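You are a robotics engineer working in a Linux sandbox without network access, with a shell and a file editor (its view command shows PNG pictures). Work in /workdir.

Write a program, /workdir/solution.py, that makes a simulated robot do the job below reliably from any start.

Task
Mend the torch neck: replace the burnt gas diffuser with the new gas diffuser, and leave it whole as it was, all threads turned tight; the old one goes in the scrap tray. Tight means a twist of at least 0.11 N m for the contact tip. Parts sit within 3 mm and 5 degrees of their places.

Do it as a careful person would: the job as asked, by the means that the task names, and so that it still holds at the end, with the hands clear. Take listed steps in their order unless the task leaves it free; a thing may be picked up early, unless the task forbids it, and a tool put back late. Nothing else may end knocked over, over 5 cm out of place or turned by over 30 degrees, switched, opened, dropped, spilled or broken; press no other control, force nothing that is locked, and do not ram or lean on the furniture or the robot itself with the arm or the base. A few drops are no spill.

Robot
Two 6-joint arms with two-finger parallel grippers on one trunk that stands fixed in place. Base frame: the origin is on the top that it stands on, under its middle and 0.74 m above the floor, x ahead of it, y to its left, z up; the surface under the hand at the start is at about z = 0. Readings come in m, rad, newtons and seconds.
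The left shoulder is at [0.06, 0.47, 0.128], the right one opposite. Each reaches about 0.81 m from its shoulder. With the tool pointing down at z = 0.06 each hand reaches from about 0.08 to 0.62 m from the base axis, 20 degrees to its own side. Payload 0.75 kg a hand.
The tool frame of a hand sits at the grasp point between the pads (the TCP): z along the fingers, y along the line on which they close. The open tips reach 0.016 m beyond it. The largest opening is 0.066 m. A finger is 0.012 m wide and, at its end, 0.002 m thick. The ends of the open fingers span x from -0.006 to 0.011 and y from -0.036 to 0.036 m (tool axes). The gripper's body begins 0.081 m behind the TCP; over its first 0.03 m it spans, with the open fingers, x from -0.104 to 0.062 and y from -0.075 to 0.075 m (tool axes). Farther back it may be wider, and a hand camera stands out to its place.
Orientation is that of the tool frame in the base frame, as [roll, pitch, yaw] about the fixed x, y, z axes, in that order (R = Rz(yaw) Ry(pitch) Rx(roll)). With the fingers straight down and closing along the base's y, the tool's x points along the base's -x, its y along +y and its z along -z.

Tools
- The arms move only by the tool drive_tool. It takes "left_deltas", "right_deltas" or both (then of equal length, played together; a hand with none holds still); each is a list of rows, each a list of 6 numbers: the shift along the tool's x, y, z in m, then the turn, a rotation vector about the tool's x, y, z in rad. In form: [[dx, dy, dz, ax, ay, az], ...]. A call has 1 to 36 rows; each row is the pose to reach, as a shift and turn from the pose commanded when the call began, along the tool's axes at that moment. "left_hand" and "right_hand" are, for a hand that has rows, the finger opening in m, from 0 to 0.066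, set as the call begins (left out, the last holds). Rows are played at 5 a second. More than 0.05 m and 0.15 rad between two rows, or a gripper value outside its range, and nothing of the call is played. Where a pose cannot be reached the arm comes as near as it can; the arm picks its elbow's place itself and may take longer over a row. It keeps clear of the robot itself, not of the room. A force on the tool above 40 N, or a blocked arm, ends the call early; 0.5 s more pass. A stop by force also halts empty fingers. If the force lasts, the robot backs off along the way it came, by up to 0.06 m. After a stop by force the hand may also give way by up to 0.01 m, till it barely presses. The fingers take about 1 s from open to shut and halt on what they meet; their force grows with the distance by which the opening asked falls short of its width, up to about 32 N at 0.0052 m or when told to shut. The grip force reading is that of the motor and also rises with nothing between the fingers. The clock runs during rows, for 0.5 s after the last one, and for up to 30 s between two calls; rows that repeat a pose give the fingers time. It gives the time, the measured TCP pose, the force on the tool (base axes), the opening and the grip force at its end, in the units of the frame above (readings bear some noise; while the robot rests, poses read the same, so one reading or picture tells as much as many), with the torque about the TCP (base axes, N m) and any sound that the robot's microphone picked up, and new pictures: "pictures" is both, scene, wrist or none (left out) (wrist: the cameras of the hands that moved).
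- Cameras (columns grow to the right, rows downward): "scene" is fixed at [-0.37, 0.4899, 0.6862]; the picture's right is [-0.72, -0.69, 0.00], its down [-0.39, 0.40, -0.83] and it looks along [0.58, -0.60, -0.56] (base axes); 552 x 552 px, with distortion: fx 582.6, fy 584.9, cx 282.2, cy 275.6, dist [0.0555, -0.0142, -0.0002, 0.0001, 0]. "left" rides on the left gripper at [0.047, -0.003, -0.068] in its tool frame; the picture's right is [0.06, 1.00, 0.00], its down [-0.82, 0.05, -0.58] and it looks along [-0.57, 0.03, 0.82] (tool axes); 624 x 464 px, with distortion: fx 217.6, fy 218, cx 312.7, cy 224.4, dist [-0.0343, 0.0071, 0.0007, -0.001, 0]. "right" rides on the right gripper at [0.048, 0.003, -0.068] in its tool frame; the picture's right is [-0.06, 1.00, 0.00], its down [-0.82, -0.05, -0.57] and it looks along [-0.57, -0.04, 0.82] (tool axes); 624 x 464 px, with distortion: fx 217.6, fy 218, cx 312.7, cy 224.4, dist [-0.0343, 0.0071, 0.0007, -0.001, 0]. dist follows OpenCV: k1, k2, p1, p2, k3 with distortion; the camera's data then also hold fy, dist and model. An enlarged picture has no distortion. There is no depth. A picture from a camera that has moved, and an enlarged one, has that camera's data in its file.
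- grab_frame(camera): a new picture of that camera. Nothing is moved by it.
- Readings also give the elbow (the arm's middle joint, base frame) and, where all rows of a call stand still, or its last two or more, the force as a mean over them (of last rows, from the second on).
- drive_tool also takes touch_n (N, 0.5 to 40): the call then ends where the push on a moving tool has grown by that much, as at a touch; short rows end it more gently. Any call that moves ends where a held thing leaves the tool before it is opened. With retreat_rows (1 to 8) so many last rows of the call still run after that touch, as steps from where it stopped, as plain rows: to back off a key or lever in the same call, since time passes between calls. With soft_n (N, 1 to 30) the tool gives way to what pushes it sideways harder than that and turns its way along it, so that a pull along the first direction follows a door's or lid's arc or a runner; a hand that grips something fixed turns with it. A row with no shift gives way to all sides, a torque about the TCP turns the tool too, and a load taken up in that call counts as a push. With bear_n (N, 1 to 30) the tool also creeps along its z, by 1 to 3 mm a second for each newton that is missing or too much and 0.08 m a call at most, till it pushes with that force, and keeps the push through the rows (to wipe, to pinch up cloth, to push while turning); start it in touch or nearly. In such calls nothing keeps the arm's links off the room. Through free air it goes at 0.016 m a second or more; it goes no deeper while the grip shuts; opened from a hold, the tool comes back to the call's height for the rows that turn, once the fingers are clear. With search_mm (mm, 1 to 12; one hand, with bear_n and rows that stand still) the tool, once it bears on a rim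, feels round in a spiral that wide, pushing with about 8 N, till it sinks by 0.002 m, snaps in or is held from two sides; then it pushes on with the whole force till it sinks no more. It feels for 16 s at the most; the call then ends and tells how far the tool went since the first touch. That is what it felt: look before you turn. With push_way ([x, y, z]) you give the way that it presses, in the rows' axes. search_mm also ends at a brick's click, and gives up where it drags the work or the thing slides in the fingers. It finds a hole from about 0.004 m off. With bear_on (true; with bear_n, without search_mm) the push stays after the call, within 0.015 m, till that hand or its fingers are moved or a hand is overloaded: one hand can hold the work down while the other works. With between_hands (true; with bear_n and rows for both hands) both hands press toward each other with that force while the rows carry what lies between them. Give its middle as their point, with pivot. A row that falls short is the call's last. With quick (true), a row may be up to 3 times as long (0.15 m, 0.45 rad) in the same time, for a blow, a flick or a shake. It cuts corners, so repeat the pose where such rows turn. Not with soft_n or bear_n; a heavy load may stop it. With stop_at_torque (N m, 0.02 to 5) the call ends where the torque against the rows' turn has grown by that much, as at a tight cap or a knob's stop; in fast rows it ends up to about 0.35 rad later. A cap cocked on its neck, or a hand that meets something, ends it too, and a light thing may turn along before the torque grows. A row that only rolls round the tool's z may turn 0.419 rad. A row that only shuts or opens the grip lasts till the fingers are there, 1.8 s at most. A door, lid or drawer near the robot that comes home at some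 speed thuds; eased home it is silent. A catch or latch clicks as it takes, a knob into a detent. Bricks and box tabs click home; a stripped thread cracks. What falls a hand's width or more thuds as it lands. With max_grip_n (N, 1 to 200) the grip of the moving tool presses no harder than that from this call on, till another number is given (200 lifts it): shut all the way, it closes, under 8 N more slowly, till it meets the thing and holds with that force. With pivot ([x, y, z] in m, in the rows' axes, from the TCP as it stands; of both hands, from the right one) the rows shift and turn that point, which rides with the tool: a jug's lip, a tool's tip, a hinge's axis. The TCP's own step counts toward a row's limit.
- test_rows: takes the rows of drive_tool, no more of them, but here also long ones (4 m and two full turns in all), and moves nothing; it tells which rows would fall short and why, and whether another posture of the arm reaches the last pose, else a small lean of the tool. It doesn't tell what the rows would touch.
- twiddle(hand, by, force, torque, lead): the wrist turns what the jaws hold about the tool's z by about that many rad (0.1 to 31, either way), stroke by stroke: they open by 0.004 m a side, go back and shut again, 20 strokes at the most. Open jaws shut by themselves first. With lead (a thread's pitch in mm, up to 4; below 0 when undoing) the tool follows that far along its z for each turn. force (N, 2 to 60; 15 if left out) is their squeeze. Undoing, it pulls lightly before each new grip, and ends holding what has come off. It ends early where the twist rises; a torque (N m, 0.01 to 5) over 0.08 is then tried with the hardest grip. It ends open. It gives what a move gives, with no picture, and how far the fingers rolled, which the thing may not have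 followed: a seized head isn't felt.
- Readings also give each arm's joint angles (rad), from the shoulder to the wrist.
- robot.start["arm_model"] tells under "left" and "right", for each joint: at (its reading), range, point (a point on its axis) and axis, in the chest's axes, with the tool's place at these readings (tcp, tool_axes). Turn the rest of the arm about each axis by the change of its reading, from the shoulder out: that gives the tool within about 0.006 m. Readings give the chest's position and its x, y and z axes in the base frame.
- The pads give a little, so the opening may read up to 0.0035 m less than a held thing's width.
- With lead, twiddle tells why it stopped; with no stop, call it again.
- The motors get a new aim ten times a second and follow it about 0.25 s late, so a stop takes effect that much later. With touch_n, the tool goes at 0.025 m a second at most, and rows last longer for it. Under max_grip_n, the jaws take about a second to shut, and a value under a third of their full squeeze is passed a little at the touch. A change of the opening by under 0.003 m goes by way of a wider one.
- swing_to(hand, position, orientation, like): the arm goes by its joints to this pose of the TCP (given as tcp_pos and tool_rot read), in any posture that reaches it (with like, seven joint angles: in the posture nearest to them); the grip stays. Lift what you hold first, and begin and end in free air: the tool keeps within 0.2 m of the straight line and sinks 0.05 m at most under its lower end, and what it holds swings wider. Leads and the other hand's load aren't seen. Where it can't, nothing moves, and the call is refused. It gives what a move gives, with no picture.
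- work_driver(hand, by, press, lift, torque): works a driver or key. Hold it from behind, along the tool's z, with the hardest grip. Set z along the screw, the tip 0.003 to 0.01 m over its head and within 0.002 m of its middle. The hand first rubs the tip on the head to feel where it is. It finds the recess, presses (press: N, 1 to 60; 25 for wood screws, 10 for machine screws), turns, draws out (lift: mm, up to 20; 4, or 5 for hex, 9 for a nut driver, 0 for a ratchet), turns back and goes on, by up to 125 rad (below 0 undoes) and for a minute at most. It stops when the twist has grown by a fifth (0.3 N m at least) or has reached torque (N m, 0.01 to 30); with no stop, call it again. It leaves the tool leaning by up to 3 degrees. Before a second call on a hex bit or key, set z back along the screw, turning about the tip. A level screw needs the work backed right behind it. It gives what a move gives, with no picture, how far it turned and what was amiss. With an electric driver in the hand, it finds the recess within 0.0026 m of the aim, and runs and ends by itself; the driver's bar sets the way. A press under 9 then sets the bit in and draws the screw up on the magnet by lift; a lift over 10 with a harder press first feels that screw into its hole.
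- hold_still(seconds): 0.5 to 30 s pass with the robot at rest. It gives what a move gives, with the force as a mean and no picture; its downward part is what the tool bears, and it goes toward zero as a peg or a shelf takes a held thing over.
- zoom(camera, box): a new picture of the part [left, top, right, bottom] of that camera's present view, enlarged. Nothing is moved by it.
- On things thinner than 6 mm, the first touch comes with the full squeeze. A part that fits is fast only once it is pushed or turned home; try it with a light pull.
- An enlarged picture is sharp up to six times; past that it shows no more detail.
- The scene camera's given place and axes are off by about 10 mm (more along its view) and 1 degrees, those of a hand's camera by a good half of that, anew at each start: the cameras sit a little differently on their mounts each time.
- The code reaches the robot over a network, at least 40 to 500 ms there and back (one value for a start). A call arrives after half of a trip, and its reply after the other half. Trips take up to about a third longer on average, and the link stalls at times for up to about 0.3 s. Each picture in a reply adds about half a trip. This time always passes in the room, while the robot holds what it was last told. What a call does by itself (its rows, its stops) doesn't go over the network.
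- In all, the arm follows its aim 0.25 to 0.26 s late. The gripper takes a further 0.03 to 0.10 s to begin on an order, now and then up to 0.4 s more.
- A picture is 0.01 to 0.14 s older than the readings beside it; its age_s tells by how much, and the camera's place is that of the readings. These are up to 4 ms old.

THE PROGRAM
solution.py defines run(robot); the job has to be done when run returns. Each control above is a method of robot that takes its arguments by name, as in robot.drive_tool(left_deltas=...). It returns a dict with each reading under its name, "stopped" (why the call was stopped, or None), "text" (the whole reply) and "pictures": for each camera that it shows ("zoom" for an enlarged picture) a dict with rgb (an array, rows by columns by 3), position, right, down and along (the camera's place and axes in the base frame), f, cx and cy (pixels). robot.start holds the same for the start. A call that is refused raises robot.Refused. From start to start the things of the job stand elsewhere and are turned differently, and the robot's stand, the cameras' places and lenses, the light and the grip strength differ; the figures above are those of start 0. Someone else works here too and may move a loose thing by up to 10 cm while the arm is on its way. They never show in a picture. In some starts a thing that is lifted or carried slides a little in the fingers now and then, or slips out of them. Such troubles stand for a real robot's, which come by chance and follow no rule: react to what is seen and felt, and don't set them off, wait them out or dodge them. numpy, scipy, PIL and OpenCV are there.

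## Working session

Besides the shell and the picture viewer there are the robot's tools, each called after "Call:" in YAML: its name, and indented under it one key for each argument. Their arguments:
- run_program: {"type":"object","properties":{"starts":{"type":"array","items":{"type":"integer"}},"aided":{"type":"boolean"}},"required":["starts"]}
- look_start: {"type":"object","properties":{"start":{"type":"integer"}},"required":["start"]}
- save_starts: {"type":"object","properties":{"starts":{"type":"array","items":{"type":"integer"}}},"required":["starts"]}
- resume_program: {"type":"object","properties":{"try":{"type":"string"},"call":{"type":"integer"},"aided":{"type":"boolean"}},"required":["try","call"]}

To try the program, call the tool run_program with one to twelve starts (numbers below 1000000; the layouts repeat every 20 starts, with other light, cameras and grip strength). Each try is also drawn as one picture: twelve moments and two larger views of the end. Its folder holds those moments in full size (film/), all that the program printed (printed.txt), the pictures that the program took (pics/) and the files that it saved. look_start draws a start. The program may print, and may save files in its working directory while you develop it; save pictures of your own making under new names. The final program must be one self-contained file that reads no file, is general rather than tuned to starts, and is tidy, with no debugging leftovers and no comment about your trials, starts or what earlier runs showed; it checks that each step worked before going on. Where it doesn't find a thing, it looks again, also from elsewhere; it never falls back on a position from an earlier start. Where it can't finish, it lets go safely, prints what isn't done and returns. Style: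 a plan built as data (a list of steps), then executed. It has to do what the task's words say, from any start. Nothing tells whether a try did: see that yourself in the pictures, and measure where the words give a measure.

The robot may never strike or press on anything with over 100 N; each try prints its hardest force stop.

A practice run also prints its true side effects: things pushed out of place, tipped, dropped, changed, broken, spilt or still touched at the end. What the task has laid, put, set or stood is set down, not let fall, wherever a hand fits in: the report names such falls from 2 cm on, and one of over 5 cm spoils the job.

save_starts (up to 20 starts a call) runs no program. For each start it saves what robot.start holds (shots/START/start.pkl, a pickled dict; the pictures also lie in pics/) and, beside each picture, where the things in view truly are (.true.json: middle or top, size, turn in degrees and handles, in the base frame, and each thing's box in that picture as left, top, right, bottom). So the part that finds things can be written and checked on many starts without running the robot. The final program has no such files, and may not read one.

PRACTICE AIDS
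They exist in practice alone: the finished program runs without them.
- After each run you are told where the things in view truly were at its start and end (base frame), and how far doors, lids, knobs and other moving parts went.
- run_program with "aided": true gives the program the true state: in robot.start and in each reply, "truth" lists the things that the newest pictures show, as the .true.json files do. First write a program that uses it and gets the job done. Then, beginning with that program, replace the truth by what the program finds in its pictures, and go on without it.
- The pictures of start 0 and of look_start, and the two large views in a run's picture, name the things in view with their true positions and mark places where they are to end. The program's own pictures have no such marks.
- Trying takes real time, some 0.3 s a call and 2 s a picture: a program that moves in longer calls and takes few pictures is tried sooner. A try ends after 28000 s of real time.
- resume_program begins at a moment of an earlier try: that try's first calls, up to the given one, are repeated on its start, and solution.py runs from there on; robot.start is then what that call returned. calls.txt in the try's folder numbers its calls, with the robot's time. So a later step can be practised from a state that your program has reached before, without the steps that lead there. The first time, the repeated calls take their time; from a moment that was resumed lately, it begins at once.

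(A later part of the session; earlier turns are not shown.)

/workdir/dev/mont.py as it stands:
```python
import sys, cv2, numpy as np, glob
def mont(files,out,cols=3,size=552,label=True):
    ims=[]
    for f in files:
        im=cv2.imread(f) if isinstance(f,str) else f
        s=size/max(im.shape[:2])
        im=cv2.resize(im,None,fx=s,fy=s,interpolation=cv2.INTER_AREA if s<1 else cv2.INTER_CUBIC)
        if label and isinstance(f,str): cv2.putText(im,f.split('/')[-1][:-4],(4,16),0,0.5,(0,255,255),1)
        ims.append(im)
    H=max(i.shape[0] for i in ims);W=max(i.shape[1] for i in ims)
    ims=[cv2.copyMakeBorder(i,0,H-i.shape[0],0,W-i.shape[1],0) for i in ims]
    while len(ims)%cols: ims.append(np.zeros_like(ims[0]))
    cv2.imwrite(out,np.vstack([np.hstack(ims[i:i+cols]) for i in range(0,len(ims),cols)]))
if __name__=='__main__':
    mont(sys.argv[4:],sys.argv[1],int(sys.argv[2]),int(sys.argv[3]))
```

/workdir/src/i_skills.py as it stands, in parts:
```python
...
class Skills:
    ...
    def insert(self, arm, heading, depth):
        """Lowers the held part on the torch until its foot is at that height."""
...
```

```bash
cd /workdir && cat src/f_colour.py src/g_world.py; cat dev/core.py dev/devsol.py dev/build.py dev/o.py
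```

```text
# ---------------------------------------------------------------- finding things by their colour

def colour_masks(view):
    """Which pixels have which colour, judged against the green of the table."""
    red, green, blue = np.moveaxis(np.log(cv2.GaussianBlur(view.rgb, (0, 0), 0.6) + 5), -1, 0)
    tones = np.stack([red - green, blue - green, green], -1)
    table = (tones[..., 0] < -0.1) & (tones[..., 1] < -0.05) & (green > 3.3)
    table[int(view.centre[1]):] &= table[:int(view.centre[1])].sum() < 5000
    red, blue, light = np.moveaxis(tones - (np.median(tones[table], 0) if table.any() else (-0.2, -0.2, 4.5)), -1, 0)
    return {'table': (np.abs(red) < 0.15) & (np.abs(blue) < 0.15) & (light > -0.9),
            'blue': (blue > 0.28) & (red < 0.3) & (light > -1.7) & (light < 0.1),
            'red': (red > 0.5) & (blue > -0.12) & (light > -2.2),
            'wood': (red > 0.33) & (red < 0.7) & (blue < 0) & (light > -0.45),
            'white': (red > 0.1) & (red < 0.36) & (blue > -0.02) & (light > 0.2),
            'brown': (red > 0.45) & (blue < -0.12) & (light > -1.9)}


def on_table(x, y, yaw=0.0):
    return frame(turn(np.multiply.outer(yaw, Z)), np.stack([x, y, 0 * x], -1))


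def within_work_area(points):
    return (points[..., 0] > -0.2) & (points[..., 0] < 0.7) & (np.abs(points[..., 1]) < 0.45)


class Panel:
    """A coloured rectangle on a thing that stands on the table."""

    def __init__(self, colour, pose, half, rim):
        steps = np.linspace(-1, 1, 7)
        grid = np.array([(a, b, 0) for a in steps for b in steps])
        border = grid[np.abs(grid).max(1) == 1]
        half, rim = np.append(half, 0), np.array([rim, rim, 0])
        self.colour, self.height, self.size = colour, pose[2, 3], half.max()
        self.inside = apply(pose, np.vstack([grid * (half - 0.4 * rim), border * (half - rim)]))
        self.outside = apply(pose, np.vstack([border * (half + 0.6 * rim), border * (half + 1.5 * rim)]))

    def score(self, views, places):
        poses, total = on_table(*places.T), 0
        for view in views:
            own, table = view.masks[self.colour].astype('f4'), view.masks['table']
            for points, sign in ((self.inside, 1), (self.outside, -0.7)):
                pixels = view.pixels(points @ np.swapaxes(poses[:, :3, :3], 1, 2) + poses[:, None, :3, 3])
                total = total + sign * (view.sample(own - table, pixels) * view.shows(pixels)).mean(1)
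        return total

    def shown(self, view, pose):
        return self.score([view], np.array([[pose[0, 3], pose[1, 3], np.arctan2(pose[1, 0], pose[0, 0])]]))[0] > 0

    def find(self, views):
        """The thing's pose, or None."""
        random, seeds = np.random.default_rng(0), [np.zeros((0, 3))]
        for view in views:
            pixels = np.argwhere(view.masks[self.colour])[:, ::-1].astype(float)
            if len(pixels):
                points = view.on_level(random.choice(pixels, 3000), self.height)
                seeds.append(points[within_work_area(points)][:1600 // len(views)])
        places = np.vstack(seeds)
        if not len(places):
            return None
        places[:, 2] = random.uniform(-np.pi, np.pi, len(places))
        for step in range(10):
            best = places[np.argsort(-self.score(views, places))[:max(40 - 5 * step, 5)]]
            spread = np.array([self.size, self.size, 1.3]) * 0.3 * 0.7 ** step
            places = np.vstack([best, random.choice(best, 400) + random.normal(size=(400, 3)) * spread])
        place = best.mean(0) if np.ptp(best, axis=0).max() < 0.05 else best[0]
        seen = max(self.score([view], place[None])[0] for view in views)
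        return on_table(*place) if seen > 0.75 else None


PLATE = Panel('blue', shift([0, 0, 0.008]), (0.04, 0.06), 0.012)
TRAY = Panel('red', shift([0, 0, 0.025]), (0.065, 0.05), 0.012)
BLOCK = Panel('wood', shift([0, 0, 0.02]), (0.045, 0.025), 0.01)
LEAFLET = Panel('white', shift([0, -0.0225, 0.133]) @ spin(X, 1.064), (0.21, 0.1515), 0.02)


# ---------------------------------------------------------------- what stands where, and room to move

class Part:
    """A part of the torch neck. Lengths are in m, heights on the part count from its foot."""

    def __init__(self, name, shape, colour, radius, length, grip, seat, mouth, mounted=True):
        self.name, self.shape, self.colour, self.radius, self.length = name, shape, colour, radius, length
        self.grip = grip        # height at which it is gripped
        self.seat = seat        # height of its foot when it is on the torch
        self.mouth = mouth      # height of its foot when it is just free of the torch
        self.mounted = self.near_torch = mounted
        self.pose = None        # None while it is in a hand or lost

    @property
    def opening(self):
        return 2 * self.radius + 0.018

    @property
    def rise(self):
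        """How far a hand goes straight up to be clear, with the part or of it."""
        return max(self.mouth - self.seat + 0.02, 0.045)


def hand_balls(width):
    """Balls (middle in the tool frame, radius) that cover the hand and the room it needs."""
    balls = []
    for back, count in ((0.002, 2), (0.01, 2), (0.022, 2), (0.038, 2), (0.056, 3), (0.076, 3)):
        thick, half = min(0.001 + 0.25 * back, 0.013), 0.005 + 0.28 * back
        for x in 0.004 - 0.06 * back + np.linspace(-1, 1, count) * (half - 0.8 * thick):
            balls += [(x, side * (width / 2 + thick), FINGER_END - back, thick + 0.002 + 0.06 * back) for side in (1, -1)]
    balls += [(x, y, -0.092, 0.028) for x in (-0.008, 0.008) for y in np.linspace(-0.063, 0.063, 5)]
    balls += [(0, 0, z, 0.045) for z in (-0.13, -0.17, -0.21)]
    balls += [(0.055, 0, -0.082, 0.022), (-0.05, 0, -0.13, 0.03), (-0.088, 0.01, -0.124, 0.038), (-0.088, -0.01, -0.124, 0.038)]
    return np.array(balls)


def arm_balls(arm, q, width, load=True):
    """Middles and radii of the balls that cover an arm in postures q."""
    _, fore, tool = arm.links(q)
    hand = hand_balls(width)
    if load and arm.held:
        part = arm.held
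        spine = apply(arm.in_hand, np.outer(np.linspace(0.2, 0.8, 4) * part.length, Z))
        hand = np.vstack([hand, np.c_[spine, np.full(4, part.radius + 0.003)]])
    limb = np.c_[np.outer(np.linspace(0, 0.26, 6), Z), np.full(6, 0.055)]
    middles = [balls[:, :3] @ np.swapaxes(pose[..., :3, :3], -1, -2) + pose[..., None, :3, 3]
               for pose, balls in ((tool, hand), (fore, limb))]
    return np.concatenate(middles, -2), np.r_[hand[:, 3], limb[:, 3]]


def leaflet_solid(points):
    x, y, z = np.moveaxis(points, -1, 0)
    return np.max([np.abs(x) - 0.21, 0.485 * z - 0.874 * (y + 0.096), 0.17 * z + 0.985 * (y - 0.096), z - 0.265], axis=0) - 0.006


def tray_solid(points):
    outer = box(shift(Z * 0.015), [0.067, 0.052, 0.015])(points)
    return np.maximum(outer, -box(shift(Z * 0.1), [0.052, 0.037, 0.097])(points))


class World:
    TRUNK = union([drum(np.eye(4), 0.052, 0.045), rod([0, 0, 0.05], [-0.01, 0, 0.07], 0.04),
                   rod([0, 0, 0.05], [-0.16, 0, 0.6], 0.03)])
    TORCH = union([box(shift([0, 0.055, 0.004]), [0.04, 0.06, 0.009]), rod([0, 0, 0.1], [0, 0.08, 0.02], 0.014),
                   box(shift([0, 0.05, 0.047]) @ spin(X, np.pi / 4), [0.025, 0.024, 0.024]),
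                   rod([0, 0, 0.1], [0, 0, 0.12], 0.0135), rod([0, 0, 0.13], [0, 0, 0.165], 0.0105)])
    FURNITURE = {'tray': (TRAY, tray_solid), 'leaflet': (LEAFLET, leaflet_solid),
                 'block': (BLOCK, box(shift(Z * 0.01), [0.048, 0.028, 0.01]))}

    def __init__(self, arms):
        self.arms, self.torch, self.places, self.strays = arms, None, {}, []
        self.random = np.random.default_rng(0)
        self.parts = {part.name: part for part in (
            Part('shroud', shroud_shape(), 'brown', 0.0134, 0.078, 0.038, 0.132, 0.208),
            Part('tip', tip_shape(), 'brown', 0.007, 0.042, 0.018, 0.166, 0.174),
            Part('burnt diffuser', diffuser_shape(SOOT), 'brown', 0.01, 0.024, 0.014, 0.15, 0.174),
            Part('new diffuser', diffuser_shape(GREY), 'white', 0.01, 0.024, 0.014, 0.15, 0.174, mounted=False))}

    def seat(self, part):
        return self.torch @ shift(Z * part.seat)

    def in_tray(self, point):
        return 'tray' in self.places and (np.abs(apply(inverse(self.places['tray']), point)[:2]) < [0.06, 0.045]).all()

    def ground(self, point):
        """The point of the table or of the tray's floor that lies under a point."""
        return np.r_[point[:2], 0.004 * self.in_tray(point)]

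    def torch_shape(self, without=None):
        shape = stand_shape() + neck_shape()
        if self.parts['shroud'].mounted:
            return shape if without is self.parts['shroud'] else shape + self.parts['shroud'].shape.at(shift(Z * 0.132))
        for part in self.parts.values():
            if part.mounted and part is not without:
                shape += part.shape.at(inverse(self.torch) @ part.pose)
        return shape + stud_shape()

    def things(self, without=None):
        """The solids on the table."""
        solids = [World.TRUNK, placed(self.torch, World.TORCH), *self.strays]
        solids += [placed(pose, self.FURNITURE[name][1]) for name, pose in self.places.items()]
        return solids + [drum(part.pose, part.radius, part.length) for part in self.parts.values()
                         if part.pose is not None and part is not without]

    def obstacles(self, arm, without=None):
        """Everything that this arm has to keep clear of."""
        solids = self.things(without) + [lambda points: np.minimum(points[..., 2], 0.6 - np.abs(points[..., 1]))]
        for other in self.arms:
            if other is not arm:
                upper, fore, tool = other.links(other.q)
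                wrist, palm = apply(tool, -0.2 * Z), apply(tool, -0.1 * Z)
                solids += [rod(upper[:3, 3] * [1, 1, 0], upper[:3, 3], 0.115), rod(fore[:3, 3], wrist, 0.05),
                           rod(palm, apply(tool, -0.13 * Z), 0.115), rod(palm, apply(tool, 0.02 * Z), 0.05)]
        return union(solids + [rod(arm.chain.shoulder * [1, 1, -1], arm.chain.shoulder * [1, 1, 0], 0.115)])

    def room(self, arm, q, width, without=None):
        """The least gap between the arm in postures q and anything else."""
        middles, radii = arm_balls(arm, q, width)
        return (self.obstacles(arm, without)(middles) - radii).min(-1)

    def route(self, arm, goal, without=None):
        """Postures that lead from the present one to the goal, well clear of everything."""
        random, start = self.random, arm.q
        ends = np.array([start, goal])
        end_room = self.room(arm, ends, arm.width, without)
        routes = [ends]
        for _ in range(300):
            share = np.sort(random.uniform(-0.2, 1.2, random.integers(1, 3))).clip(0, 1)
            vias = arm.chain.tool(start + np.outer(share, goal - start))
            inward = unit((arm.chain.shoulder - vias[:, :3, 3]) * [1, 1, 0])
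            vias[:, :3, 3] += random.uniform(0.2, 1) * (inward * random.uniform(0, 0.25, (len(share), 1))
                                                        + Z * random.uniform(0, 0.3, (len(share), 1))
                                                        + random.normal(0, 0.04, (len(share), 3)))
            routes.append(np.vstack([start, np.clip(arm.chain.solve(vias), arm.chain.LOW + 0.1, arm.chain.HIGH - 0.1), goal]))
        weights = np.array([0.45, 0.45, 0.35, 0.12, 0.2, 0.08])
        best = (-np.inf, None)
        for corners in sorted(routes, key=lambda c: norm(np.diff(c, axis=0) * weights, axis=1).sum()):
            path = np.vstack([np.linspace(a, b, int(norm((b - a) * weights) / 0.015) + 2)[1:]
                              for a, b in zip(corners, corners[1:])])
            wanted = np.minimum((end_room + 0.2 * norm((path[:, None] - ends) * weights, axis=-1)).min(1), 0.025)
            spare = (self.room(arm, path, arm.width, without) - wanted).min()
            best = max(best, (spare, path), key=lambda entry: entry[0])
            if spare > -0.002:
                break
        if best[0] < -0.002: print('   ROUTE spare', best[0]) #dbg
        if best[0] < -0.015:
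            raise Trouble(f'no clear way for the {arm.side} arm')
        return best[1]


TILTS = np.radians([-60, -45, -30, -15, 0, 15, 25, 35, 45, 60])
HEADINGS = np.radians(np.arange(0, 360, 15))
PAD = np.array([0.004, 0, 0.011])   # the point between the finger ends through which a part's axis runs


def hold(part, tilt):
    """The pose of a part in the tool frame when it is gripped with the tool tilted from its axis."""
    return shift(PAD) @ spin(Y, np.pi + tilt) @ shift(-Z * part.grip)


def stances(world, arm, part, pose, in_hand):
    """For each way of holding a part (rows) and each turn of it about its axis (columns): the tool's
    pose when the part is at `pose`, and a mark for it that is below zero where it will not do."""
    tools = pose @ spin(Z, HEADINGS) @ inverse(in_hand)[:, None]
    q = arm.joints_for(shift(np.outer(np.linspace(0, part.rise, 3), Z))[:, None, None] @ tools)
    ease = arm.chain.ease(q).min(0)
    marks = np.minimum(ease / 0.25, 1)
    usable = ease > 0
    middles, radii = arm_balls(arm, q[:, usable], part.opening, load=False)
    gaps = world.obstacles(arm, part)(middles) - radii
    room = (gaps / np.interp(radii, [0.004, 0.025], [0.004, 0.025])).min((0, 2))
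    marks[usable] = np.minimum(marks[usable], room) * (1 - 0.06 * np.abs(q[0][usable][:, [3, 5]]).sum(1))
    return tools, marks
import glob, sys, pickle, time
from lib import load, Log, SH, orient, azim, rpy, truth
from mont import mont
for _f in sorted(glob.glob('/workdir/src/[a-z]_*.py')): exec(compile(open(_f).read(),_f,'exec'))
np.set_printoptions(precision=3, suppress=True, linewidth=200)
def picture(view,k=1): return cv2.resize((255*(view.rgb[:,:,::-1]/255.)**0.6).astype('uint8'),None,fx=k,fy=k,interpolation=cv2.INTER_CUBIC)
def draw(view,shape,pose,k=1,im=None,others=(),text=''):
    im=picture(view,k) if im is None else im; o=Outline(view,shape,pose,others)
    if len(o.points):
        m,ok=o.match(2)
        for (u,v),g in zip((o.pixels+.5)*k-.5,ok&(abs(m)<1)): cv2.circle(im,(int(u*16),int(v*16)),20,(0,255,255) if g else (255,0,255),-1,cv2.LINE_AA,4)
    cv2.putText(im,text,(4,18),0,0.6,(255,255,0),2); return im
def pics(run):
    L=load(glob.glob(f'/workdir/runs/{run:03d}_*')[0]); return L
import os
class D: robot=None; n=0; moves=False; truth={}
def note(tag,arm,fit):
    D.n+=1; x=fit.x*fit.spread*np.r_[1e3,1e3,1e3,57.3,57.3,57.3]; call=D.robot.n-1 if D.robot else 0
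    print(f'  [{call}] {tag} {arm.side[0] if arm else ""} sup {fit.support:.2f}/{fit.count} x',' '.join(f'{v:.1f}' for v in x))
    if D.robot:
        os.makedirs('ov',exist_ok=True); v=fit.views[-1]
        cv2.imwrite(f'ov/{call:03d}_{D.n}.jpg',draw(v,fit.shapes[-1],fit.pose,others=fit.others,text=f'{call} {tag} {fit.support:.2f}'))
        with open('log/fits.pkl','ab') as f: pickle.dump(dict(call=call,tag=tag,side=arm and arm.side,pose=fit.pose,guess=fit.guess,views=[w.pose for w in fit.views],tool=arm and arm.pose,read=arm and arm.read,width=arm and arm.width,held=arm and arm.held and arm.held.name,in_hand=arm and arm.in_hand,support=fit.support,state=D.job and {k:(p.mounted,p.pose) for k,p in D.job.world.parts.items()},torch=D.job.world.torch),f)
def note_move(arm,before,q,last):
    if D.moves: print(f'     [{D.robot.n-1}] {arm.side[0]} to',arm.links(q)[2][:3,3]*1e3,'miss',np.round((arm.chain.tool(arm.q)-arm.chain.tool(q))[:3,3]*1e3,1),'dq',np.round((q-before)*1e3).astype(int),'err',np.round((arm.q-q)*1e3).astype(int),arm.stopped or '')
def dump(job,name):
    S=dict(call=D.robot.n-1,arms=[{k:(v.name if k=='held' and v else v) for k,v in vars(a).items() if k not in('robot',)} for a in job.arms],
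      parts={k:{a:b for a,b in vars(p).items() if a in('pose','mounted','near_torch')} for k,p in job.world.parts.items()},torch=job.world.torch,places=job.world.places,
      overview=[(dict(vars(v),screen=[])) for v in job.eyes.overview],tip_arm=job.tip_arm and job.tip_arm.side,extra={k:v for k,v in vars(job).items() if isinstance(v,(bool,int,float))})
    S['arms']=[dict(a,chain=vars(a['chain'])) for a in S['arms']]
    pickle.dump(S,open(name,'wb'))
def undump(job,name):
    S=pickle.load(open(name,'rb'))
    for a,s in zip(job.arms,S['arms']):
        vars(a.chain).update(s.pop('chain')); vars(a).update(s); a.held=a.held and job.world.parts[a.held]
        if S['tip_arm']==a.side: job.tip_arm=a
    for k,p in S['parts'].items(): vars(job.world.parts[k]).update(p)
    job.world.torch,job.world.places=S['torch'],S['places']; vars(job).update(S['extra'])
    for d in S['overview']: v=View.__new__(View); vars(v).update(d); job.eyes.overview.append(v)
    D.robot.n=S['call']+1
def start(robot,state=None):
    if state:
        run=os.path.dirname(state); first=pickle.load(open(run+'/log/all.pkl','rb'))[3]
        for p in first['pictures'].values(): p['rgb']=cv2.imdecode(p['rgb'],1)[:,:,::-1].copy()
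        class R:
            start=first; Refused=robot.Refused
            def __getattr__(s,n): return getattr(robot,n)
        D.robot=Log(R())
    else: D.robot=Log(robot)
    D.job=Job(D.robot)
    if state: undump(D.job,state)
    return D.job

def dev_run(robot,state=None,first=0,last=99):
    real=sys.stdout; f=open('dbg.txt','w')
    class Tee:
        line=''
        def write(s,t):
            f.write(t); f.flush(); s.line+=t
            if s.line.endswith('\n'):
                if any(k in s.line for k in ('trouble','STOP','DONE','thud','crack','ROUTE','twists')): real.write(f'[{D.robot.n-1}]'+s.line[:150].rstrip()+'\n')
                s.line=''
        def flush(s): pass
    global print
    import builtins; tee=Tee(); print=lambda *a,**k: builtins.print(*a,file=tee,**k)
    job=start(robot,state); t0=time.process_time()
    for index,(words,step,*names) in enumerate(PLAN):
        if not first<=index<=last: continue
        dump(job,f'p{index}.pkl'); print(f'== {index} {words} (call {D.robot.n-1}, cpu {time.process_time()-t0:.0f})')
        if not attempt(lambda: step(job,*map(job.world.parts.get,names)),robot,6):
            job.let_go(); print('NOT DONE',words); return
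    print('DONE',D.robot.n,f'cpu {time.process_time()-t0:.0f}')
import sys; sys.path.insert(0,'/workdir/dev')
from core import dev_run
def run(robot): dev_run(robot)
import glob,re
text=''.join(open(f).read() for f in sorted(glob.glob('/workdir/src/[a-z]_*.py')))
text='\n'.join(l for l in text.split('\n') if not l.endswith('#dbg'))
open('/workdir/final.py','w').write(text); compile(text,'final','exec'); print(len(text.split('\n')),'lines, longest',max(map(len,text.split('\n'))))
import sys,glob,cv2
sys.path.insert(0,'/workdir/dev')
from mont import mont
run=glob.glob(f'/workdir/runs/{sys.argv[1]}*')[0]; cols,size=int(sys.argv[2]),int(sys.argv[3]); sel=sys.argv[4:]
fs=sorted(glob.glob(run+'/ov/*.jpg'),key=lambda f:int(f.split('_')[-1][:-4]))
def ok(c): return not sel or any((int(s.split('-')[0])<=c<=int(s.split('-')[1])) if '-' in s else c==int(s) for s in sel)
mont([cv2.imread(f) for f in fs if ok(int(f.split('/')[-1].split('_')[0]))],'/workdir/dev/a.png',cols,size)
```

```bash
cd /workdir && ls runs | tail -12; sed -n '/== 6/,$p' runs/049_start24/dbg.txt | cut -c1-170 | head -70
```

```text
045_start105
046_start15
047_start15
048_start2
049_start2
049_start20
049_start21
049_start23
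049_start24
049_start26
049_start27
049_start29
== 6 screw the contact tip in tight (call 189, cpu 14)
  [194] grip l sup 0.81/93 x 0.1 -0.0 0.2 0.2 -0.2 0.1
  [196] fix l sup 0.67/602 x -0.1 -0.6 0.7 -0.3 0.1 0.2
  [199] grip l sup 0.79/93 x 0.2 -0.0 0.0 -0.1 0.1 0.1
  [200] fix l sup 0.58/202 x -0.3 0.1 -0.1 0.1 -0.1 -0.0
   foot [ -0.335  -0.583 182.204] [  7.  -18.4   5.7]
  [212] grip l sup 0.82/93 x -0.3 -0.0 -0.5 -0.0 0.1 0.0
  [213] fix l sup 0.51/167 x -0.4 -0.8 1.6 -0.4 0.2 0.3
   foot [ -0.794   0.21  172.498] [  7.4 -16.7   9.9]
  [224] grip l sup 0.81/93 x 0.1 0.0 0.0 -0.0 -0.0 -0.0
  [225] fix l sup 0.52/174 x -0.1 -0.2 0.3 -0.1 0.0 0.2
   foot [ -0.8     0.22  172.828] [ 1.6 -3.1 14.5]
  [236] grip l sup 0.84/93 x -0.1 0.4 -0.1 -0.1 0.0 0.0
  [237] fix l sup 0.49/176 x 0.2 0.1 0.1 -0.0 0.0 0.1
   foot [ -0.482  -0.051 172.751] [-0.4 -9.2 11.3]
  [248] grip l sup 0.83/93 x 0.0 -0.2 0.2 0.1 -0.0 0.0
  [249] fix l sup 0.51/172 x -0.4 -0.0 0.3 -0.0 -0.0 0.0
   foot [ -0.893  -0.211 173.248] [ 1.3 -4.9 12. ]
  [258] grip l sup 0.82/93 x -0.1 0.1 0.1 -0.1 -0.0 0.0
  [259] fix l sup 0.51/175 x 0.1 0.0 -0.2 -0.0 0.0 0.0
   foot [ -0.762  -0.106 173.162] [  1.  -11.2  12.3]
  [269] grip l sup 0.85/94 x -0.2 -0.3 -0.1 0.0 -0.1 0.1
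  [270] fix l sup 0.51/176 x 0.3 -0.3 -0.0 0.0 0.0 0.0
   foot [ -0.664   0.032 172.984] [  0.4 -10.5  15.5]
  [279] grip l sup 0.83/93 x 0.3 0.1 0.1 0.0 -0.2 -0.0
  [280] fix l sup 0.49/226 x -0.2 0.6 0.0 -0.0 -0.0 0.1
   foot [  0.48   -0.878 187.453] [-4.2 14.7 -7.7]
  [287] grip l sup 0.82/93 x -0.3 -0.1 0.3 -0.5 -0.4 0.1
  [288] fix l sup 0.53/175 x -0.0 -0.5 -0.1 0.0 -0.0 -0.1
   foot [ -0.554   0.284 173.206] [ 1.5 -5.4 11.8]
  [302] grip l sup 0.81/93 x 0.4 0.1 -0.3 0.1 -0.1 -0.1
  [303] fix l sup 0.53/174 x -0.2 -0.0 0.1 0.0 -0.0 -0.0
   foot [ -0.705  -0.2   173.108] [-0.2 -6.6 12.1]
  [312] grip l sup 0.82/93 x -0.3 -0.1 0.2 0.1 -0.1 0.0
  [313] fix l sup 0.52/173 x 0.2 -0.3 -0.0 -0.0 -0.0 0.0
   foot [ -0.691   0.283 173.214] [  2.8 -16.9  11.2]
  [323] grip l sup 0.83/95 x 0.4 -0.2 -0.6 0.1 0.0 -0.0
  [324] fix l sup 0.53/176 x -0.2 0.2 0.1 -0.0 0.0 0.0
   foot [ -0.644   0.058 173.177] [ 1.2 -8.8 19.1]
  [349] grip l sup 0.83/93 x -0.3 0.3 0.2 0.1 -0.1 -0.1
  [350] fix l sup 0.51/174 x 0.0 0.1 0.1 -0.0 0.0 0.0
   foot [ -0.659  -0.06  173.111] [ 2.3 -8.7 13.3]
  [365] grip l sup 0.81/93 x 0.1 -0.1 0.2 0.0 -0.0 -0.0
  [366] fix l sup 0.51/178 x -0.1 -0.1 0.1 -0.0 0.0 0.0
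   foot [ -0.787  -0.127 173.472] [  3.1 -11.2  12.9]
  [375] grip l sup 0.85/93 x -0.2 0.1 0.3 0.1 -0.2 0.1
  [376] fix l sup 0.46/243 x 0.7 0.7 -0.1 0.2 -0.1 -0.2
   foot [  4.034  -0.038 187.317] [-6.6 14.7 -7.7]
  [383] grip l sup 0.81/94 x 0.1 -0.0 -0.4 -0.3 -0.3 0.1
  [384] fix l sup 0.39/163 x -1.0 -0.8 -0.6 -0.1 0.1 -0.1
  [386] fix l sup 0.70/440 x -0.5 -0.6 -0.4 0.1 -0.1 -0.6
   foot [ -0.911   0.273 172.877] [ 2.1 -4.7 11.7]
  [401] grip l sup 0.81/96 x -0.1 -0.2 0.0 0.7 -0.6 -0.2
  [402] fix l sup 0.35/179 x 1.0 0.2 1.6 -0.0 -0.1 0.2
  [404] fix l sup 0.69/444 x 0.2 0.1 0.1 0.0 -0.0 0.0
   foot [ -0.697   0.072 172.663] [  4.  -16.1  10.6]
  [415] grip l sup 0.79/92 x -0.1 0.2 0.3 -0.1 -0.1 -0.0
  [416] fix l sup 0.54/169 x -0.1 -0.1 -0.2 -0.3 0.2 0.5
   foot [ -0.89    0.095 172.719] [-1.3 -3.4 15. ]
  [428] grip l sup 0.83/94 x 0.1 0.4 -0.0 -0.5 -0.2 0.1
  [429] fix l sup 0.54/169 x 0.0 0.1 0.3 -0.1 0.0 0.1
   foot [ -0.77   -0.333 173.244] [ 2.3 -8.8 14.7]
  [446] grip l sup 0.84/94 x -0.2 -0.2 0.0 -0.6 -0.5 0.2
  [447] fix l sup 0.53/166 x 0.3 0.0 -0.5 -0.1 -0.0 0.1
   foot [ -0.908   0.421 172.713] [ 1.4 -4.8 13.5]
  [456] grip l sup 0.83/93 x -0.4 -0.1 0.7 -0.5 0.0 0.2
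  [457] fix l sup 0.53/129 x 0.7 0.2 -0.4 -0.3 -0.2 -0.1
   foot [ -0.997   0.348 173.222] [  3.6 -12.   11.7]
  trouble: the tip does not go on
  [467] grip l sup 0.78/78 x -0.1 0.3 1.6 0.6 -0.6 -0.1
```

```bash
cd /workdir && sed -n '/== 6/,$p' runs/049_start29/dbg.txt | cut -c1-170 | head -90; cat dev/lib.py | head -60
```

```text
== 6 screw the contact tip in tight (call 209, cpu 13)
  [214] grip r sup 0.84/93 x -0.0 -0.2 0.2 -0.3 -0.3 -0.1
  [216] fix r sup 0.65/566 x 0.3 0.1 -0.5 -0.1 -0.1 0.1
  [219] grip r sup 0.82/93 x -0.2 -0.1 -0.4 -0.1 0.2 -0.0
  [220] fix r sup 0.52/200 x 0.2 -0.3 0.8 0.0 -0.0 0.1
   foot [ -0.299   0.943 180.491] [17.6 24.5  9.2]
  [228] grip r sup 0.86/93 x 0.3 0.3 0.3 0.8 0.2 -0.2
  [229] fix r sup 0.51/181 x -0.2 0.6 2.3 0.3 -0.2 0.0
   foot [  0.272   0.33  173.329] [14.6 23.1 13. ]
  [240] grip r sup 0.83/90 x 0.1 -0.3 -0.1 0.9 0.1 -0.2
  [241] fix r sup 0.52/182 x -0.6 -0.3 1.2 0.1 0.1 -0.1
   foot [  0.645   0.079 174.265] [ 6.9 11.2 19.5]
  [251] grip r sup 0.83/89 x 0.0 -0.1 0.5 0.7 -0.0 -0.1
  [252] fix r sup 0.51/182 x 0.3 0.2 -0.7 -0.1 -0.0 0.0
   foot [  0.379   0.284 173.781] [ 8.4 11.1 10.8]
  [261] grip r sup 0.83/89 x 0.1 -0.0 0.3 0.6 0.1 -0.1
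  [262] fix r sup 0.49/182 x -0.1 -0.1 -0.2 -0.0 0.0 0.1
   foot [  0.353   0.232 173.673] [17.6 24.6 21.5]
  [271] grip r sup 0.84/89 x -0.0 0.1 -0.2 0.3 0.1 0.1
  [272] fix r sup 0.50/181 x 0.0 0.1 0.2 0.0 0.0 -0.0
   foot [  0.362   0.25  173.612] [14.5 21.2 21.3]
   STOP right stopped in row 2 (right hand): the force on the tool passed its limit at 40 N (the reading
  [281] grip r sup 0.83/90 x 0.0 -0.0 0.2 0.4 0.1 0.0
  [282] fix r sup 0.49/180 x -0.1 -0.0 -0.2 0.0 0.0 -0.1
   foot [  0.281   0.212 173.485] [ 1.7  1.2 10. ]
  [291] grip r sup 0.77/92 x -0.2 0.5 -0.9 -1.9 0.5 0.5
  [292] fix r sup 0.54/196 x 0.0 0.0 -1.7 -0.2 0.2 -0.1
   foot [ -1.206  -1.16  174.93 ] [-6.8 -8.4 -9.6]
  [298] grip r sup 0.86/90 x -0.2 -0.5 0.4 0.3 0.1 -0.1
  [299] fix r sup 0.52/183 x 0.2 -0.1 1.5 0.2 -0.2 0.1
   foot [  0.227   0.16  173.355] [ 7.7  9.9 17.4]
  [310] grip r sup 0.82/91 x 0.1 -0.0 -0.0 0.8 0.0 -0.2
  [311] fix r sup 0.52/181 x -0.1 0.1 0.5 -0.0 -0.0 0.1
   foot [  0.32    0.295 173.662] [ 7.2 10.8 12.2]
  [322] grip r sup 0.84/91 x -0.1 -0.1 0.3 0.5 0.4 -0.2
  [323] fix r sup 0.52/181 x -0.0 -0.3 -0.2 0.0 0.0 -0.0
   foot [  0.31    0.129 173.536] [ 9.2 11.4 20.7]
  [334] grip r sup 0.78/92 x 0.4 0.6 -0.0 -1.8 0.2 0.4
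  [335] fix r sup 0.56/177 x -0.1 0.3 -0.2 -0.0 0.0 -0.1
   foot [  0.693   0.603 173.58 ] [3.8 6.5 9.6]
  [346] grip r sup 0.86/89 x -0.0 -0.5 -0.1 -0.5 -0.2 0.1
  [347] fix r sup 0.51/181 x -0.1 -0.2 0.1 -0.0 -0.1 0.0
   foot [  0.333   0.706 173.525] [ 8.6 10.  16.8]
  [359] grip r sup 0.84/93 x -0.5 0.2 -0.0 -0.2 -0.1 -0.1
  [360] fix r sup 0.51/182 x 0.2 0.2 -0.1 0.0 0.0 0.0
   foot [  0.785   0.75  173.549] [ 5.6  7.5 16.8]
  [369] grip r sup 0.88/93 x 0.1 -0.0 0.3 -0.1 0.0 -0.1
  [370] fix r sup 0.53/208 x -0.1 -0.1 -2.1 -0.2 0.3 -0.1
   foot [ -0.784  -0.91  181.19 ] [-14.  -19.7 -10.5]
  [380] grip r sup 0.85/92 x -0.5 0.1 -0.6 -0.0 0.1 -0.0
  [381] fix r sup 0.53/188 x 0.2 0.3 2.2 0.2 -0.2 0.1
   foot [  0.213   0.245 173.484] [18.3 25.1 13.6]
   STOP right stopped in row 2 (right hand): the force on the tool passed its limit at 40 N (the reading
  [391] grip r sup 0.87/93 x 0.1 -0.2 0.3 -0.0 -0.1 -0.0
  [392] fix r sup 0.48/181 x -0.9 -0.5 1.5 0.1 0.2 0.0
   foot [  0.685  -0.149 175.261] [10.4 13.6 22.2]
  [408] grip r sup 0.84/91 x -0.2 -0.3 -0.0 0.5 -0.2 -0.0
  [409] fix r sup 0.23/182 x 0.5 -0.0 0.6 0.1 0.2 0.2
  [411] fix r sup 0.45/480 x 0.2 1.5 1.9 0.4 -0.3 0.1
   foot [  1.299   0.523 176.963] [ 7.  10.9 17.4]
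   STOP right stopped in row 2 (right hand): the force on the tool passed its limit at 40 N (the reading
  [417] grip r sup 0.79/93 x 0.1 -0.3 0.3 1.3 0.1 -0.3
  [418] fix r sup 0.30/185 x -0.7 -1.3 -0.3 -0.1 0.4 0.1
  [420] fix r sup 0.66/466 x 0.2 -1.7 -2.4 -0.4 0.3 -0.2
   foot [  0.339  -0.194 174.385] [19.6 27.3  9.9]
  [430] grip r sup 0.85/92 x 0.2 0.5 -0.1 -1.5 0.1 0.2
  [431] fix r sup 0.25/179 x -0.3 -0.0 1.2 -0.0 -0.2 0.2
  [433] fix r sup 0.44/454 x -0.8 -1.6 3.5 -0.2 0.3 0.1
   foot [ -0.327  -1.897 177.59 ] [ 4.6  3.5 16.7]
  [444] grip r sup 0.86/90 x -0.4 -0.1 -0.0 0.1 -0.2 -0.1
  [445] fix r sup 0.21/128 x 0.1 1.1 -0.3 0.1 -0.1 -0.1
  [447] fix r sup 0.44/356 x 2.1 -2.3 -1.3 -0.7 -0.3 -0.3
   foot [ -1.876  -0.975 177.573] [13.6 17.8 12.1]
  trouble: the tip does not go on
  [457] grip r sup 0.73/86 x 0.3 0.2 0.4 -0.1 -0.3 0.0
  [459] fix r sup 0.30/302 x 0.2 0.2 0.5 0.2 -0.4 -0.3
  trouble: the right camera does not show the torch clearly
  [461] grip r sup 0.71/61 x 0.1 0.0 -0.4 0.1 -0.3 0.0
  [463] fix r sup 0.36/294 x 0.0 0.0 2.0 0.1 -0.7 -0.4
  trouble: the right camera does not show the torch clearly
  [465] grip r sup 0.69/43 x -0.1 -0.1 -0.6 0.1 -0.1 0.1
  [467] fix r sup 0.35/287 x 1.9 -0.7 -2.9 -0.5 -0.6 -0.6
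  trouble: the right camera does not show the torch clearly
  [469] grip r sup 0.70/42 x 0.2 0.0 0.3 0.0 -0.1 0.1
  [471] fix r sup 0.28/288 x 1.4 -0.1 -2.0 -0.2 -0.4 -0.7
  trouble: the right camera does not show the torch clearly
  [473] grip r sup 0.67/41 x 0.1 -0.2 -0.2 0.1 0.0 0.0
  [475] fix r sup 0.28/282 x 1.6 -0.5 -1.6 -0.3 -0.4 -0.9
  trouble: the right camera does not show the torch clearly
  [478] grip r sup 0.63/41 x 0.3 0.5 -2.1 0.1 0.8 -0.0
import numpy as np, pickle, os, cv2
from scipy.spatial.transform import Rotation as Rot
np.set_printoptions(precision=4, suppress=True, linewidth=200)
def rpy(r): return Rot.from_euler('xyz', r).as_matrix()
def rv(v): return Rot.from_rotvec(v).as_matrix()
def lg(R): return Rot.from_matrix(R).as_rotvec()
SH={'left':np.array([0.06,0.47,0.128]),'right':np.array([0.06,-0.47,0.128])}
def orient(az, tilt=0., roll=0.):
    u=np.array([np.cos(az),np.sin(az),0]); Z=np.array([0,0,1.])
    z=np.sin(tilt)*u-np.cos(tilt)*Z; x=-np.cos(tilt)*u-np.sin(tilt)*Z
    return np.c_[x,np.cross(z,x),z]@rv([0,0,roll])
def azim(h,p): d=np.array(p)-SH[h]; return np.arctan2(d[1],d[0])
class Log:
    def __init__(s,robot):
        s.r=robot; s.n=0; s.start=robot.start; s.Refused=robot.Refused
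        os.makedirs('log',exist_ok=True); s.save('start',{},robot.start)
    def save(s,name,kw,r):
        r=dict(r)
        r['pictures']={c:{k:(cv2.imencode('.jpg',v[:,:,::-1],[1,97])[1] if k=='rgb' else v) for k,v in p.items()} for c,p in (r.get('pictures') or {}).items()}
        with open('log/all.pkl','ab') as f: pickle.dump((s.n,name,kw,r),f)
        s.n+=1
    def __getattr__(s,name):
        def f(**kw):
            r=getattr(s.r,name)(**kw); s.save(name,kw,r); return r
        return f
def load(run):
    out=[]
    with open(f'{run}/log/all.pkl','rb') as f:
        while True:
            try: e=pickle.load(f)
            except EOFError: break
            for p in e[3]['pictures'].values(): p['rgb']=cv2.imdecode(p['rgb'],1)[:,:,::-1].copy()
            out.append(e)
    return out
def project(p,X):
    d=np.atleast_2d(X)-p['position']; x=d@p['right']/(d@p['along']); y=d@p['down']/(d@p['along'])
    if 'dist' in p:
        k1,k2,p1,p2,k3=p['dist']; r2=x*x+y*y; k=1+k1*r2+k2*r2**2
        x,y=x*k+2*p1*x*y+p2*(r2+2*x*x), y*k+p1*(r2+2*y*y)+2*p2*x*y
    return np.c_[p['cx']+p['f']*x,p['cy']+p.get('fy',p['f'])*y]
class Bot:
    def __init__(s,robot):
        s.r=Log(robot); s.last=dict(robot.start)
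    def pose(s,h): return np.array(s.last[h+'_tcp_pos']), rpy(s.last[h+'_tool_rot'])
    def upd(s,r): s.last.update(r); return r
    def show(s,h,tag=''):
        l=s.last; print(tag,h,'t',l['t'],'p',l[h+'_tcp_pos'],'rot',l[h+'_tool_rot'],'F',l[h+'_wrist_force'],'M',l[h+'_moment'],'w',l[h+'_width'],l[h+'_finger_force'],'q',l[h+'_joint angles'],'stop',l['stopped'])
    def rel(s,h,dp,dr=(0,0,0),step=0.02,hold=0,n=None,**kw):
        p,R=s.pose(h); dp=R.T@np.array(dp,float); dr=R.T@np.array(dr,float)
        n=n or max(1,int(np.ceil(max(np.linalg.norm(dp)/step,np.linalg.norm(dr)/0.12))))
        n=min(n,36-hold)
        rows=[[float(x) for x in np.r_[dp,dr]*min(1,(i+1)/n)] for i in range(n+hold)]
        return s.upd(s.r.drive_tool(**{h+'_deltas':rows},**kw))
    def go(s,h,p1,R1,it=1,**kw):
        for i in range(it):
            p,R=s.pose(h); r=s.rel(h,np.array(p1)-p,lg(R1@R.T),**kw)
            p,R=s.pose(h); print('   go err mm',(p-p1)*1e3,'deg',np.degrees(lg(R@R1.T)),r['stopped'])
        return r
    def grip(s,h,w,n=2,**kw):
        return s.upd(s.r.drive_tool(**{h+'_deltas':[[0.]*6]*n,h+'_hand':w},**kw))
```

```bash
cd /workdir && sed -n '60,90p' dev/lib.py; head -3 runs/049_start24/calls.txt; sed -n '212,216p' runs/049_start24/calls.txt | cut -c1-150
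cat > solution.py <<'E'
import sys; sys.path.insert(0,'/workdir/dev')
from lib import *
def run(robot):
    for c in ('left','right','scene'):
        r=robot.grab_frame(camera=c)
        for t in r['truth'] if isinstance(r['truth'],list) else []:
            if any(k in str(t.get('name')) for k in ('tip','diffuser','torch')): print(c,{k:v for k,v in t.items() if k!='box'})
E
python dev/o.py 049_start24 3 520 196 200 213 237 270 386
```

```text
        return s.upd(s.r.drive_tool(**{h+'_deltas':[[0.]*6]*n,h+'_hand':w},**kw))
    def frame(s,c): return s.r.grab_frame(camera=c)['pictures'][c]
    def zoom(s,c,uv,half):
        W,H=(552,552) if c=='scene' else (624,464)
        hy=half*H/W
        u=np.clip(uv[0],half,W-half); v=np.clip(uv[1],hy,H-hy)
        return s.r.zoom(camera=c,box=[int(round(x)) for x in (u-half,v-hy,u+half,v+hy)])['pictures']['zoom']
def truth(r,name):
    for t in r['truth']:
        if t['name']==name and 'centre' in t: return t
1 2.4 s drive_tool
2 8.9 s drive_tool
3 10.3 s drive_tool
212 390.9 s zoom
213 391.3 s zoom
214 392.8 s drive_tool
215 393.8 s drive_tool
216 394.9 s drive_tool
```

View /workdir/dev/a.png

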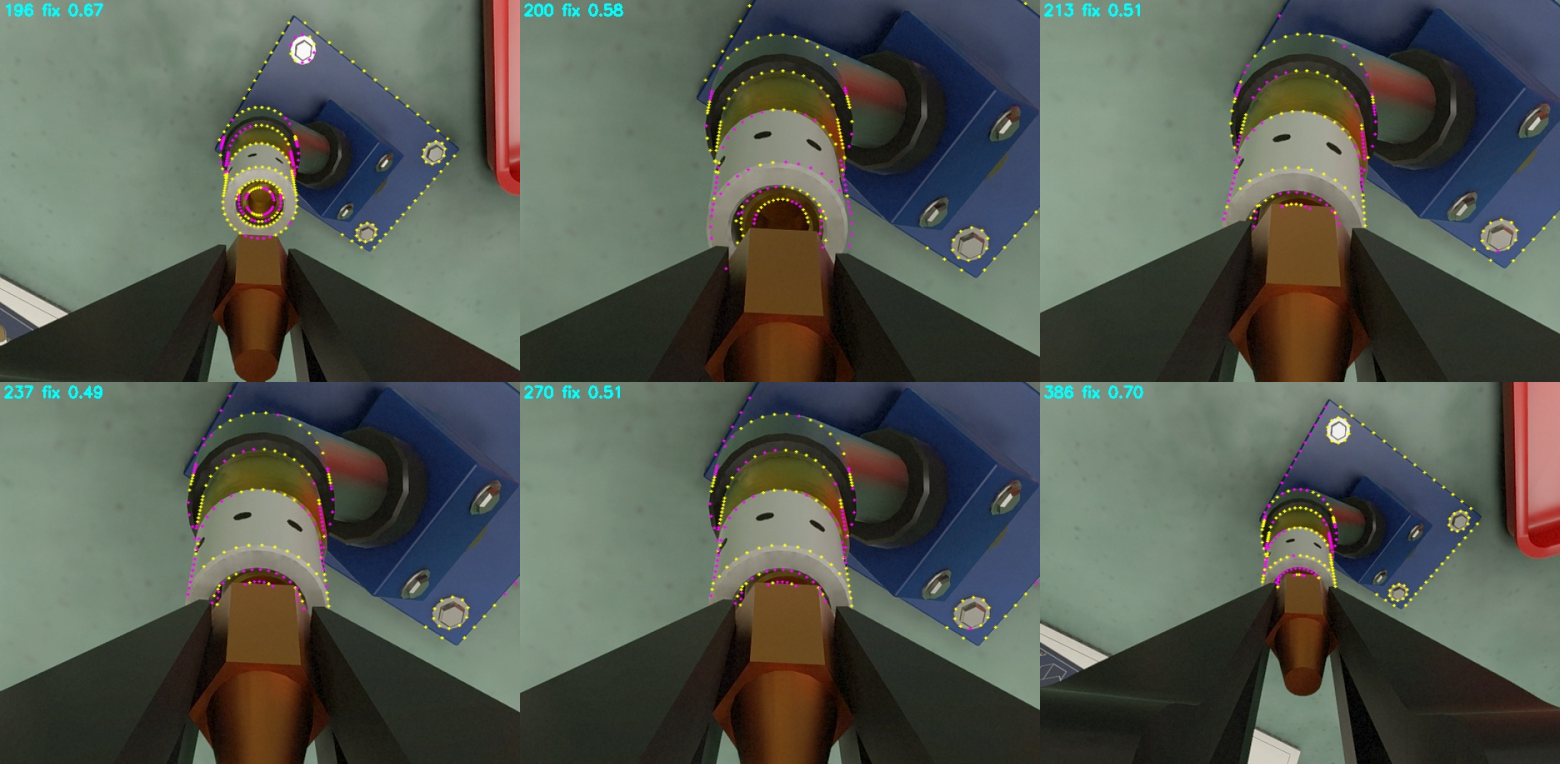

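Call:
resume_program:
  try: "049_start24"
  call: 237
  aided: true

```text
start 24: the program ran to its end; ended at 415 s after 3 calls; force stops 0; side effects: tn tip is still touched; picture: runs/050_start24/film.png
truly, at the start (base frame, m): gas diffuser middle [0.167, -0.071, 0.012], turned 136.0 degrees; contact tip middle [0.19, 0.04, 0.187], turned -90.0 degrees; gas shroud middle [0.19, 0.04, 0.171], turned -90.0 degrees; scrap tray top [0.074, 0.166, 0.004], turned -130.0 degrees; clipboard middle [0.47, -0.4, 0.009], turned -86.0 degrees; scrap tray middle [0.074, 0.166, 0.015], turned -130.0 degrees; leaflet middle [0.482, -0.041, 0.133], turned -93.0 degrees
truly, at the end (base frame, m): gas diffuser middle [0.191, 0.04, 0.162], turned 180.0 degrees; contact tip middle [0.19, 0.04, 0.192], turned 150.0 degrees; gas shroud middle [0.244, -0.188, 0.039], turned 155.0 degrees; burnt gas diffuser middle [0.307, 0.115, 0.012], turned -60.0 degrees; scrap tray top [0.074, 0.166, 0.004], turned -130.0 degrees; scrap tray middle [0.074, 0.166, 0.015], turned -130.0 degrees; tip block middle [0.068, -0.115, 0.01], turned -63.0 degrees; clipboard middle [0.47, -0.4, 0.009], turned -86.0 degrees; leaflet middle [0.482, -0.041, 0.133], turned -93.0 degrees
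left {'name': 'gas diffuser', 'centre': [0.191, 0.04, 0.162], 'size': [0.02, 0.02, 0.024], 'yaw': 180.0, 'tilt': 0, 'foot_top_z': [0.15, 0.174]}
left {'name': 'contact tip', 'centre': [0.19, 0.04, 0.192], 'size': [0.016, 0.014, 0.042], 'yaw': 150.0, 'tilt': 1, 'foot_top_z': [0.171, 0.213]}
left {'name': 'tip block', 'centre': [0.068, -0.115, 0.01], 'size': [0.09, 0.05, 0.02], 'yaw': -63.0, 'tilt': 0, 'foot_top_z': [0.0, 0.02]}
right {'name': 'gas diffuser', 'centre': [0.191, 0.04, 0.162], 'size': [0.02, 0.02, 0.024], 'yaw': 180.0, 'tilt': 0, 'foot_top_z': [0.15, 0.174]}
right {'name': 'contact tip', 'centre': [0.19, 0.04, 0.192], 'size': [0.016, 0.014, 0.042], 'yaw': 150.0, 'tilt': 1, 'foot_top_z': [0.171, 0.213]}
right {'name': 'burnt gas diffuser', 'centre': [0.307, 0.115, 0.012], 'size': [0.02, 0.02, 0.024], 'yaw': -60.0, 'tilt': 0, 'foot_top_z': [0.0, 0.024]}
right {'name': 'tip block', 'centre': [0.068, -0.115, 0.01], 'size': [0.09, 0.05, 0.02], 'yaw': -63.0, 'tilt': 0, 'foot_top_z': [0.0, 0.02]}
scene {'name': 'gas diffuser', 'centre': [0.191, 0.04, 0.162], 'size': [0.02, 0.02, 0.024], 'yaw': 180.0, 'tilt': 0, 'foot_top_z': [0.15, 0.174]}
scene {'name': 'contact tip', 'centre': [0.19, 0.04, 0.192], 'size': [0.016, 0.014, 0.042], 'yaw': 150.0, 'tilt': 1, 'foot_top_z': [0.171, 0.213]}
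scene {'name': 'burnt gas diffuser', 'centre': [0.307, 0.115, 0.012], 'size': [0.02, 0.02, 0.024], 'yaw': -60.0, 'tilt': 0, 'foot_top_z': [0.0, 0.024]}
scene {'name': 'tip block', 'centre': [0.068, -0.115, 0.01], 'size': [0.09, 0.05, 0.02], 'yaw': -63.0, 'tilt': 0, 'foot_top_z': [0.0, 0.02]}
```

Call:
resume_program:
  try: "049_start29"
  call: 252
  aided: true

```text
start 29: the program ran to its end; ended at 443 s after 3 calls; force stops 0; side effects: tn tip is still touched; picture: runs/051_start29/film.png
truly, at the start (base frame, m): gas diffuser middle [0.199, -0.113, 0.012], turned 75.0 degrees; contact tip middle [0.34, -0.06, 0.187], turned -90.0 degrees; gas shroud middle [0.34, -0.06, 0.171], turned -90.0 degrees; scrap tray top [0.294, 0.186, 0.004], turned -72.0 degrees; tip block middle [0.177, -0.24, 0.01], turned -97.0 degrees; leaflet middle [0.552, 0.007, 0.133], turned -73.0 degrees; scrap tray middle [0.294, 0.186, 0.015], turned -72.0 degrees
truly, at the end (base frame, m): gas diffuser middle [0.34, -0.061, 0.162], turned 90.0 degrees; contact tip middle [0.34, -0.06, 0.192], turned 150.0 degrees; gas shroud middle [0.065, -0.176, 0.039], turned -152.0 degrees; burnt gas diffuser middle [0.289, 0.183, 0.016], turned -24.0 degrees; scrap tray top [0.295, 0.185, 0.004], turned -72.0 degrees; leaflet middle [0.552, 0.007, 0.133], turned -73.0 degrees; scrap tray middle [0.295, 0.185, 0.015], turned -72.0 degrees; tip block middle [0.177, -0.24, 0.01], turned -97.0 degrees
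left {'name': 'gas diffuser', 'centre': [0.34, -0.061, 0.162], 'size': [0.02, 0.02, 0.024], 'yaw': 90.0, 'tilt': 0, 'foot_top_z': [0.15, 0.174]}
left {'name': 'contact tip', 'centre': [0.34, -0.06, 0.192], 'size': [0.016, 0.014, 0.042], 'yaw': 150.0, 'tilt': 0, 'foot_top_z': [0.171, 0.213]}
left {'name': 'tip block', 'centre': [0.177, -0.24, 0.01], 'size': [0.09, 0.05, 0.02], 'yaw': -97.0, 'tilt': 0, 'foot_top_z': [0.0, 0.02]}
right {'name': 'gas diffuser', 'centre': [0.34, -0.061, 0.162], 'size': [0.02, 0.02, 0.024], 'yaw': 90.0, 'tilt': 0, 'foot_top_z': [0.15, 0.174]}
right {'name': 'contact tip', 'centre': [0.34, -0.06, 0.192], 'size': [0.016, 0.014, 0.042], 'yaw': 150.0, 'tilt': 0, 'foot_top_z': [0.171, 0.213]}
right {'name': 'tip block', 'centre': [0.177, -0.24, 0.01], 'size': [0.09, 0.05, 0.02], 'yaw': -97.0, 'tilt': 0, 'foot_top_z': [0.0, 0.02]}
scene {'name': 'gas diffuser', 'centre': [0.34, -0.061, 0.162], 'size': [0.02, 0.02, 0.024], 'yaw': 90.0, 'tilt': 0, 'foot_top_z': [0.15, 0.174]}
scene {'name': 'contact tip', 'centre': [0.34, -0.06, 0.192], 'size': [0.016, 0.014, 0.042], 'yaw': 150.0, 'tilt': 0, 'foot_top_z': [0.171, 0.213]}
scene {'name': 'burnt gas diffuser', 'centre': [0.289, 0.183, 0.016], 'size': [0.02, 0.02, 0.024], 'yaw': -24.0, 'tilt': 0, 'foot_top_z': [0.004, 0.028]}
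scene {'name': 'tip block', 'centre': [0.177, -0.24, 0.01], 'size': [0.09, 0.05, 0.02], 'yaw': -97.0, 'tilt': 0, 'foot_top_z': [0.0, 0.02]}
```

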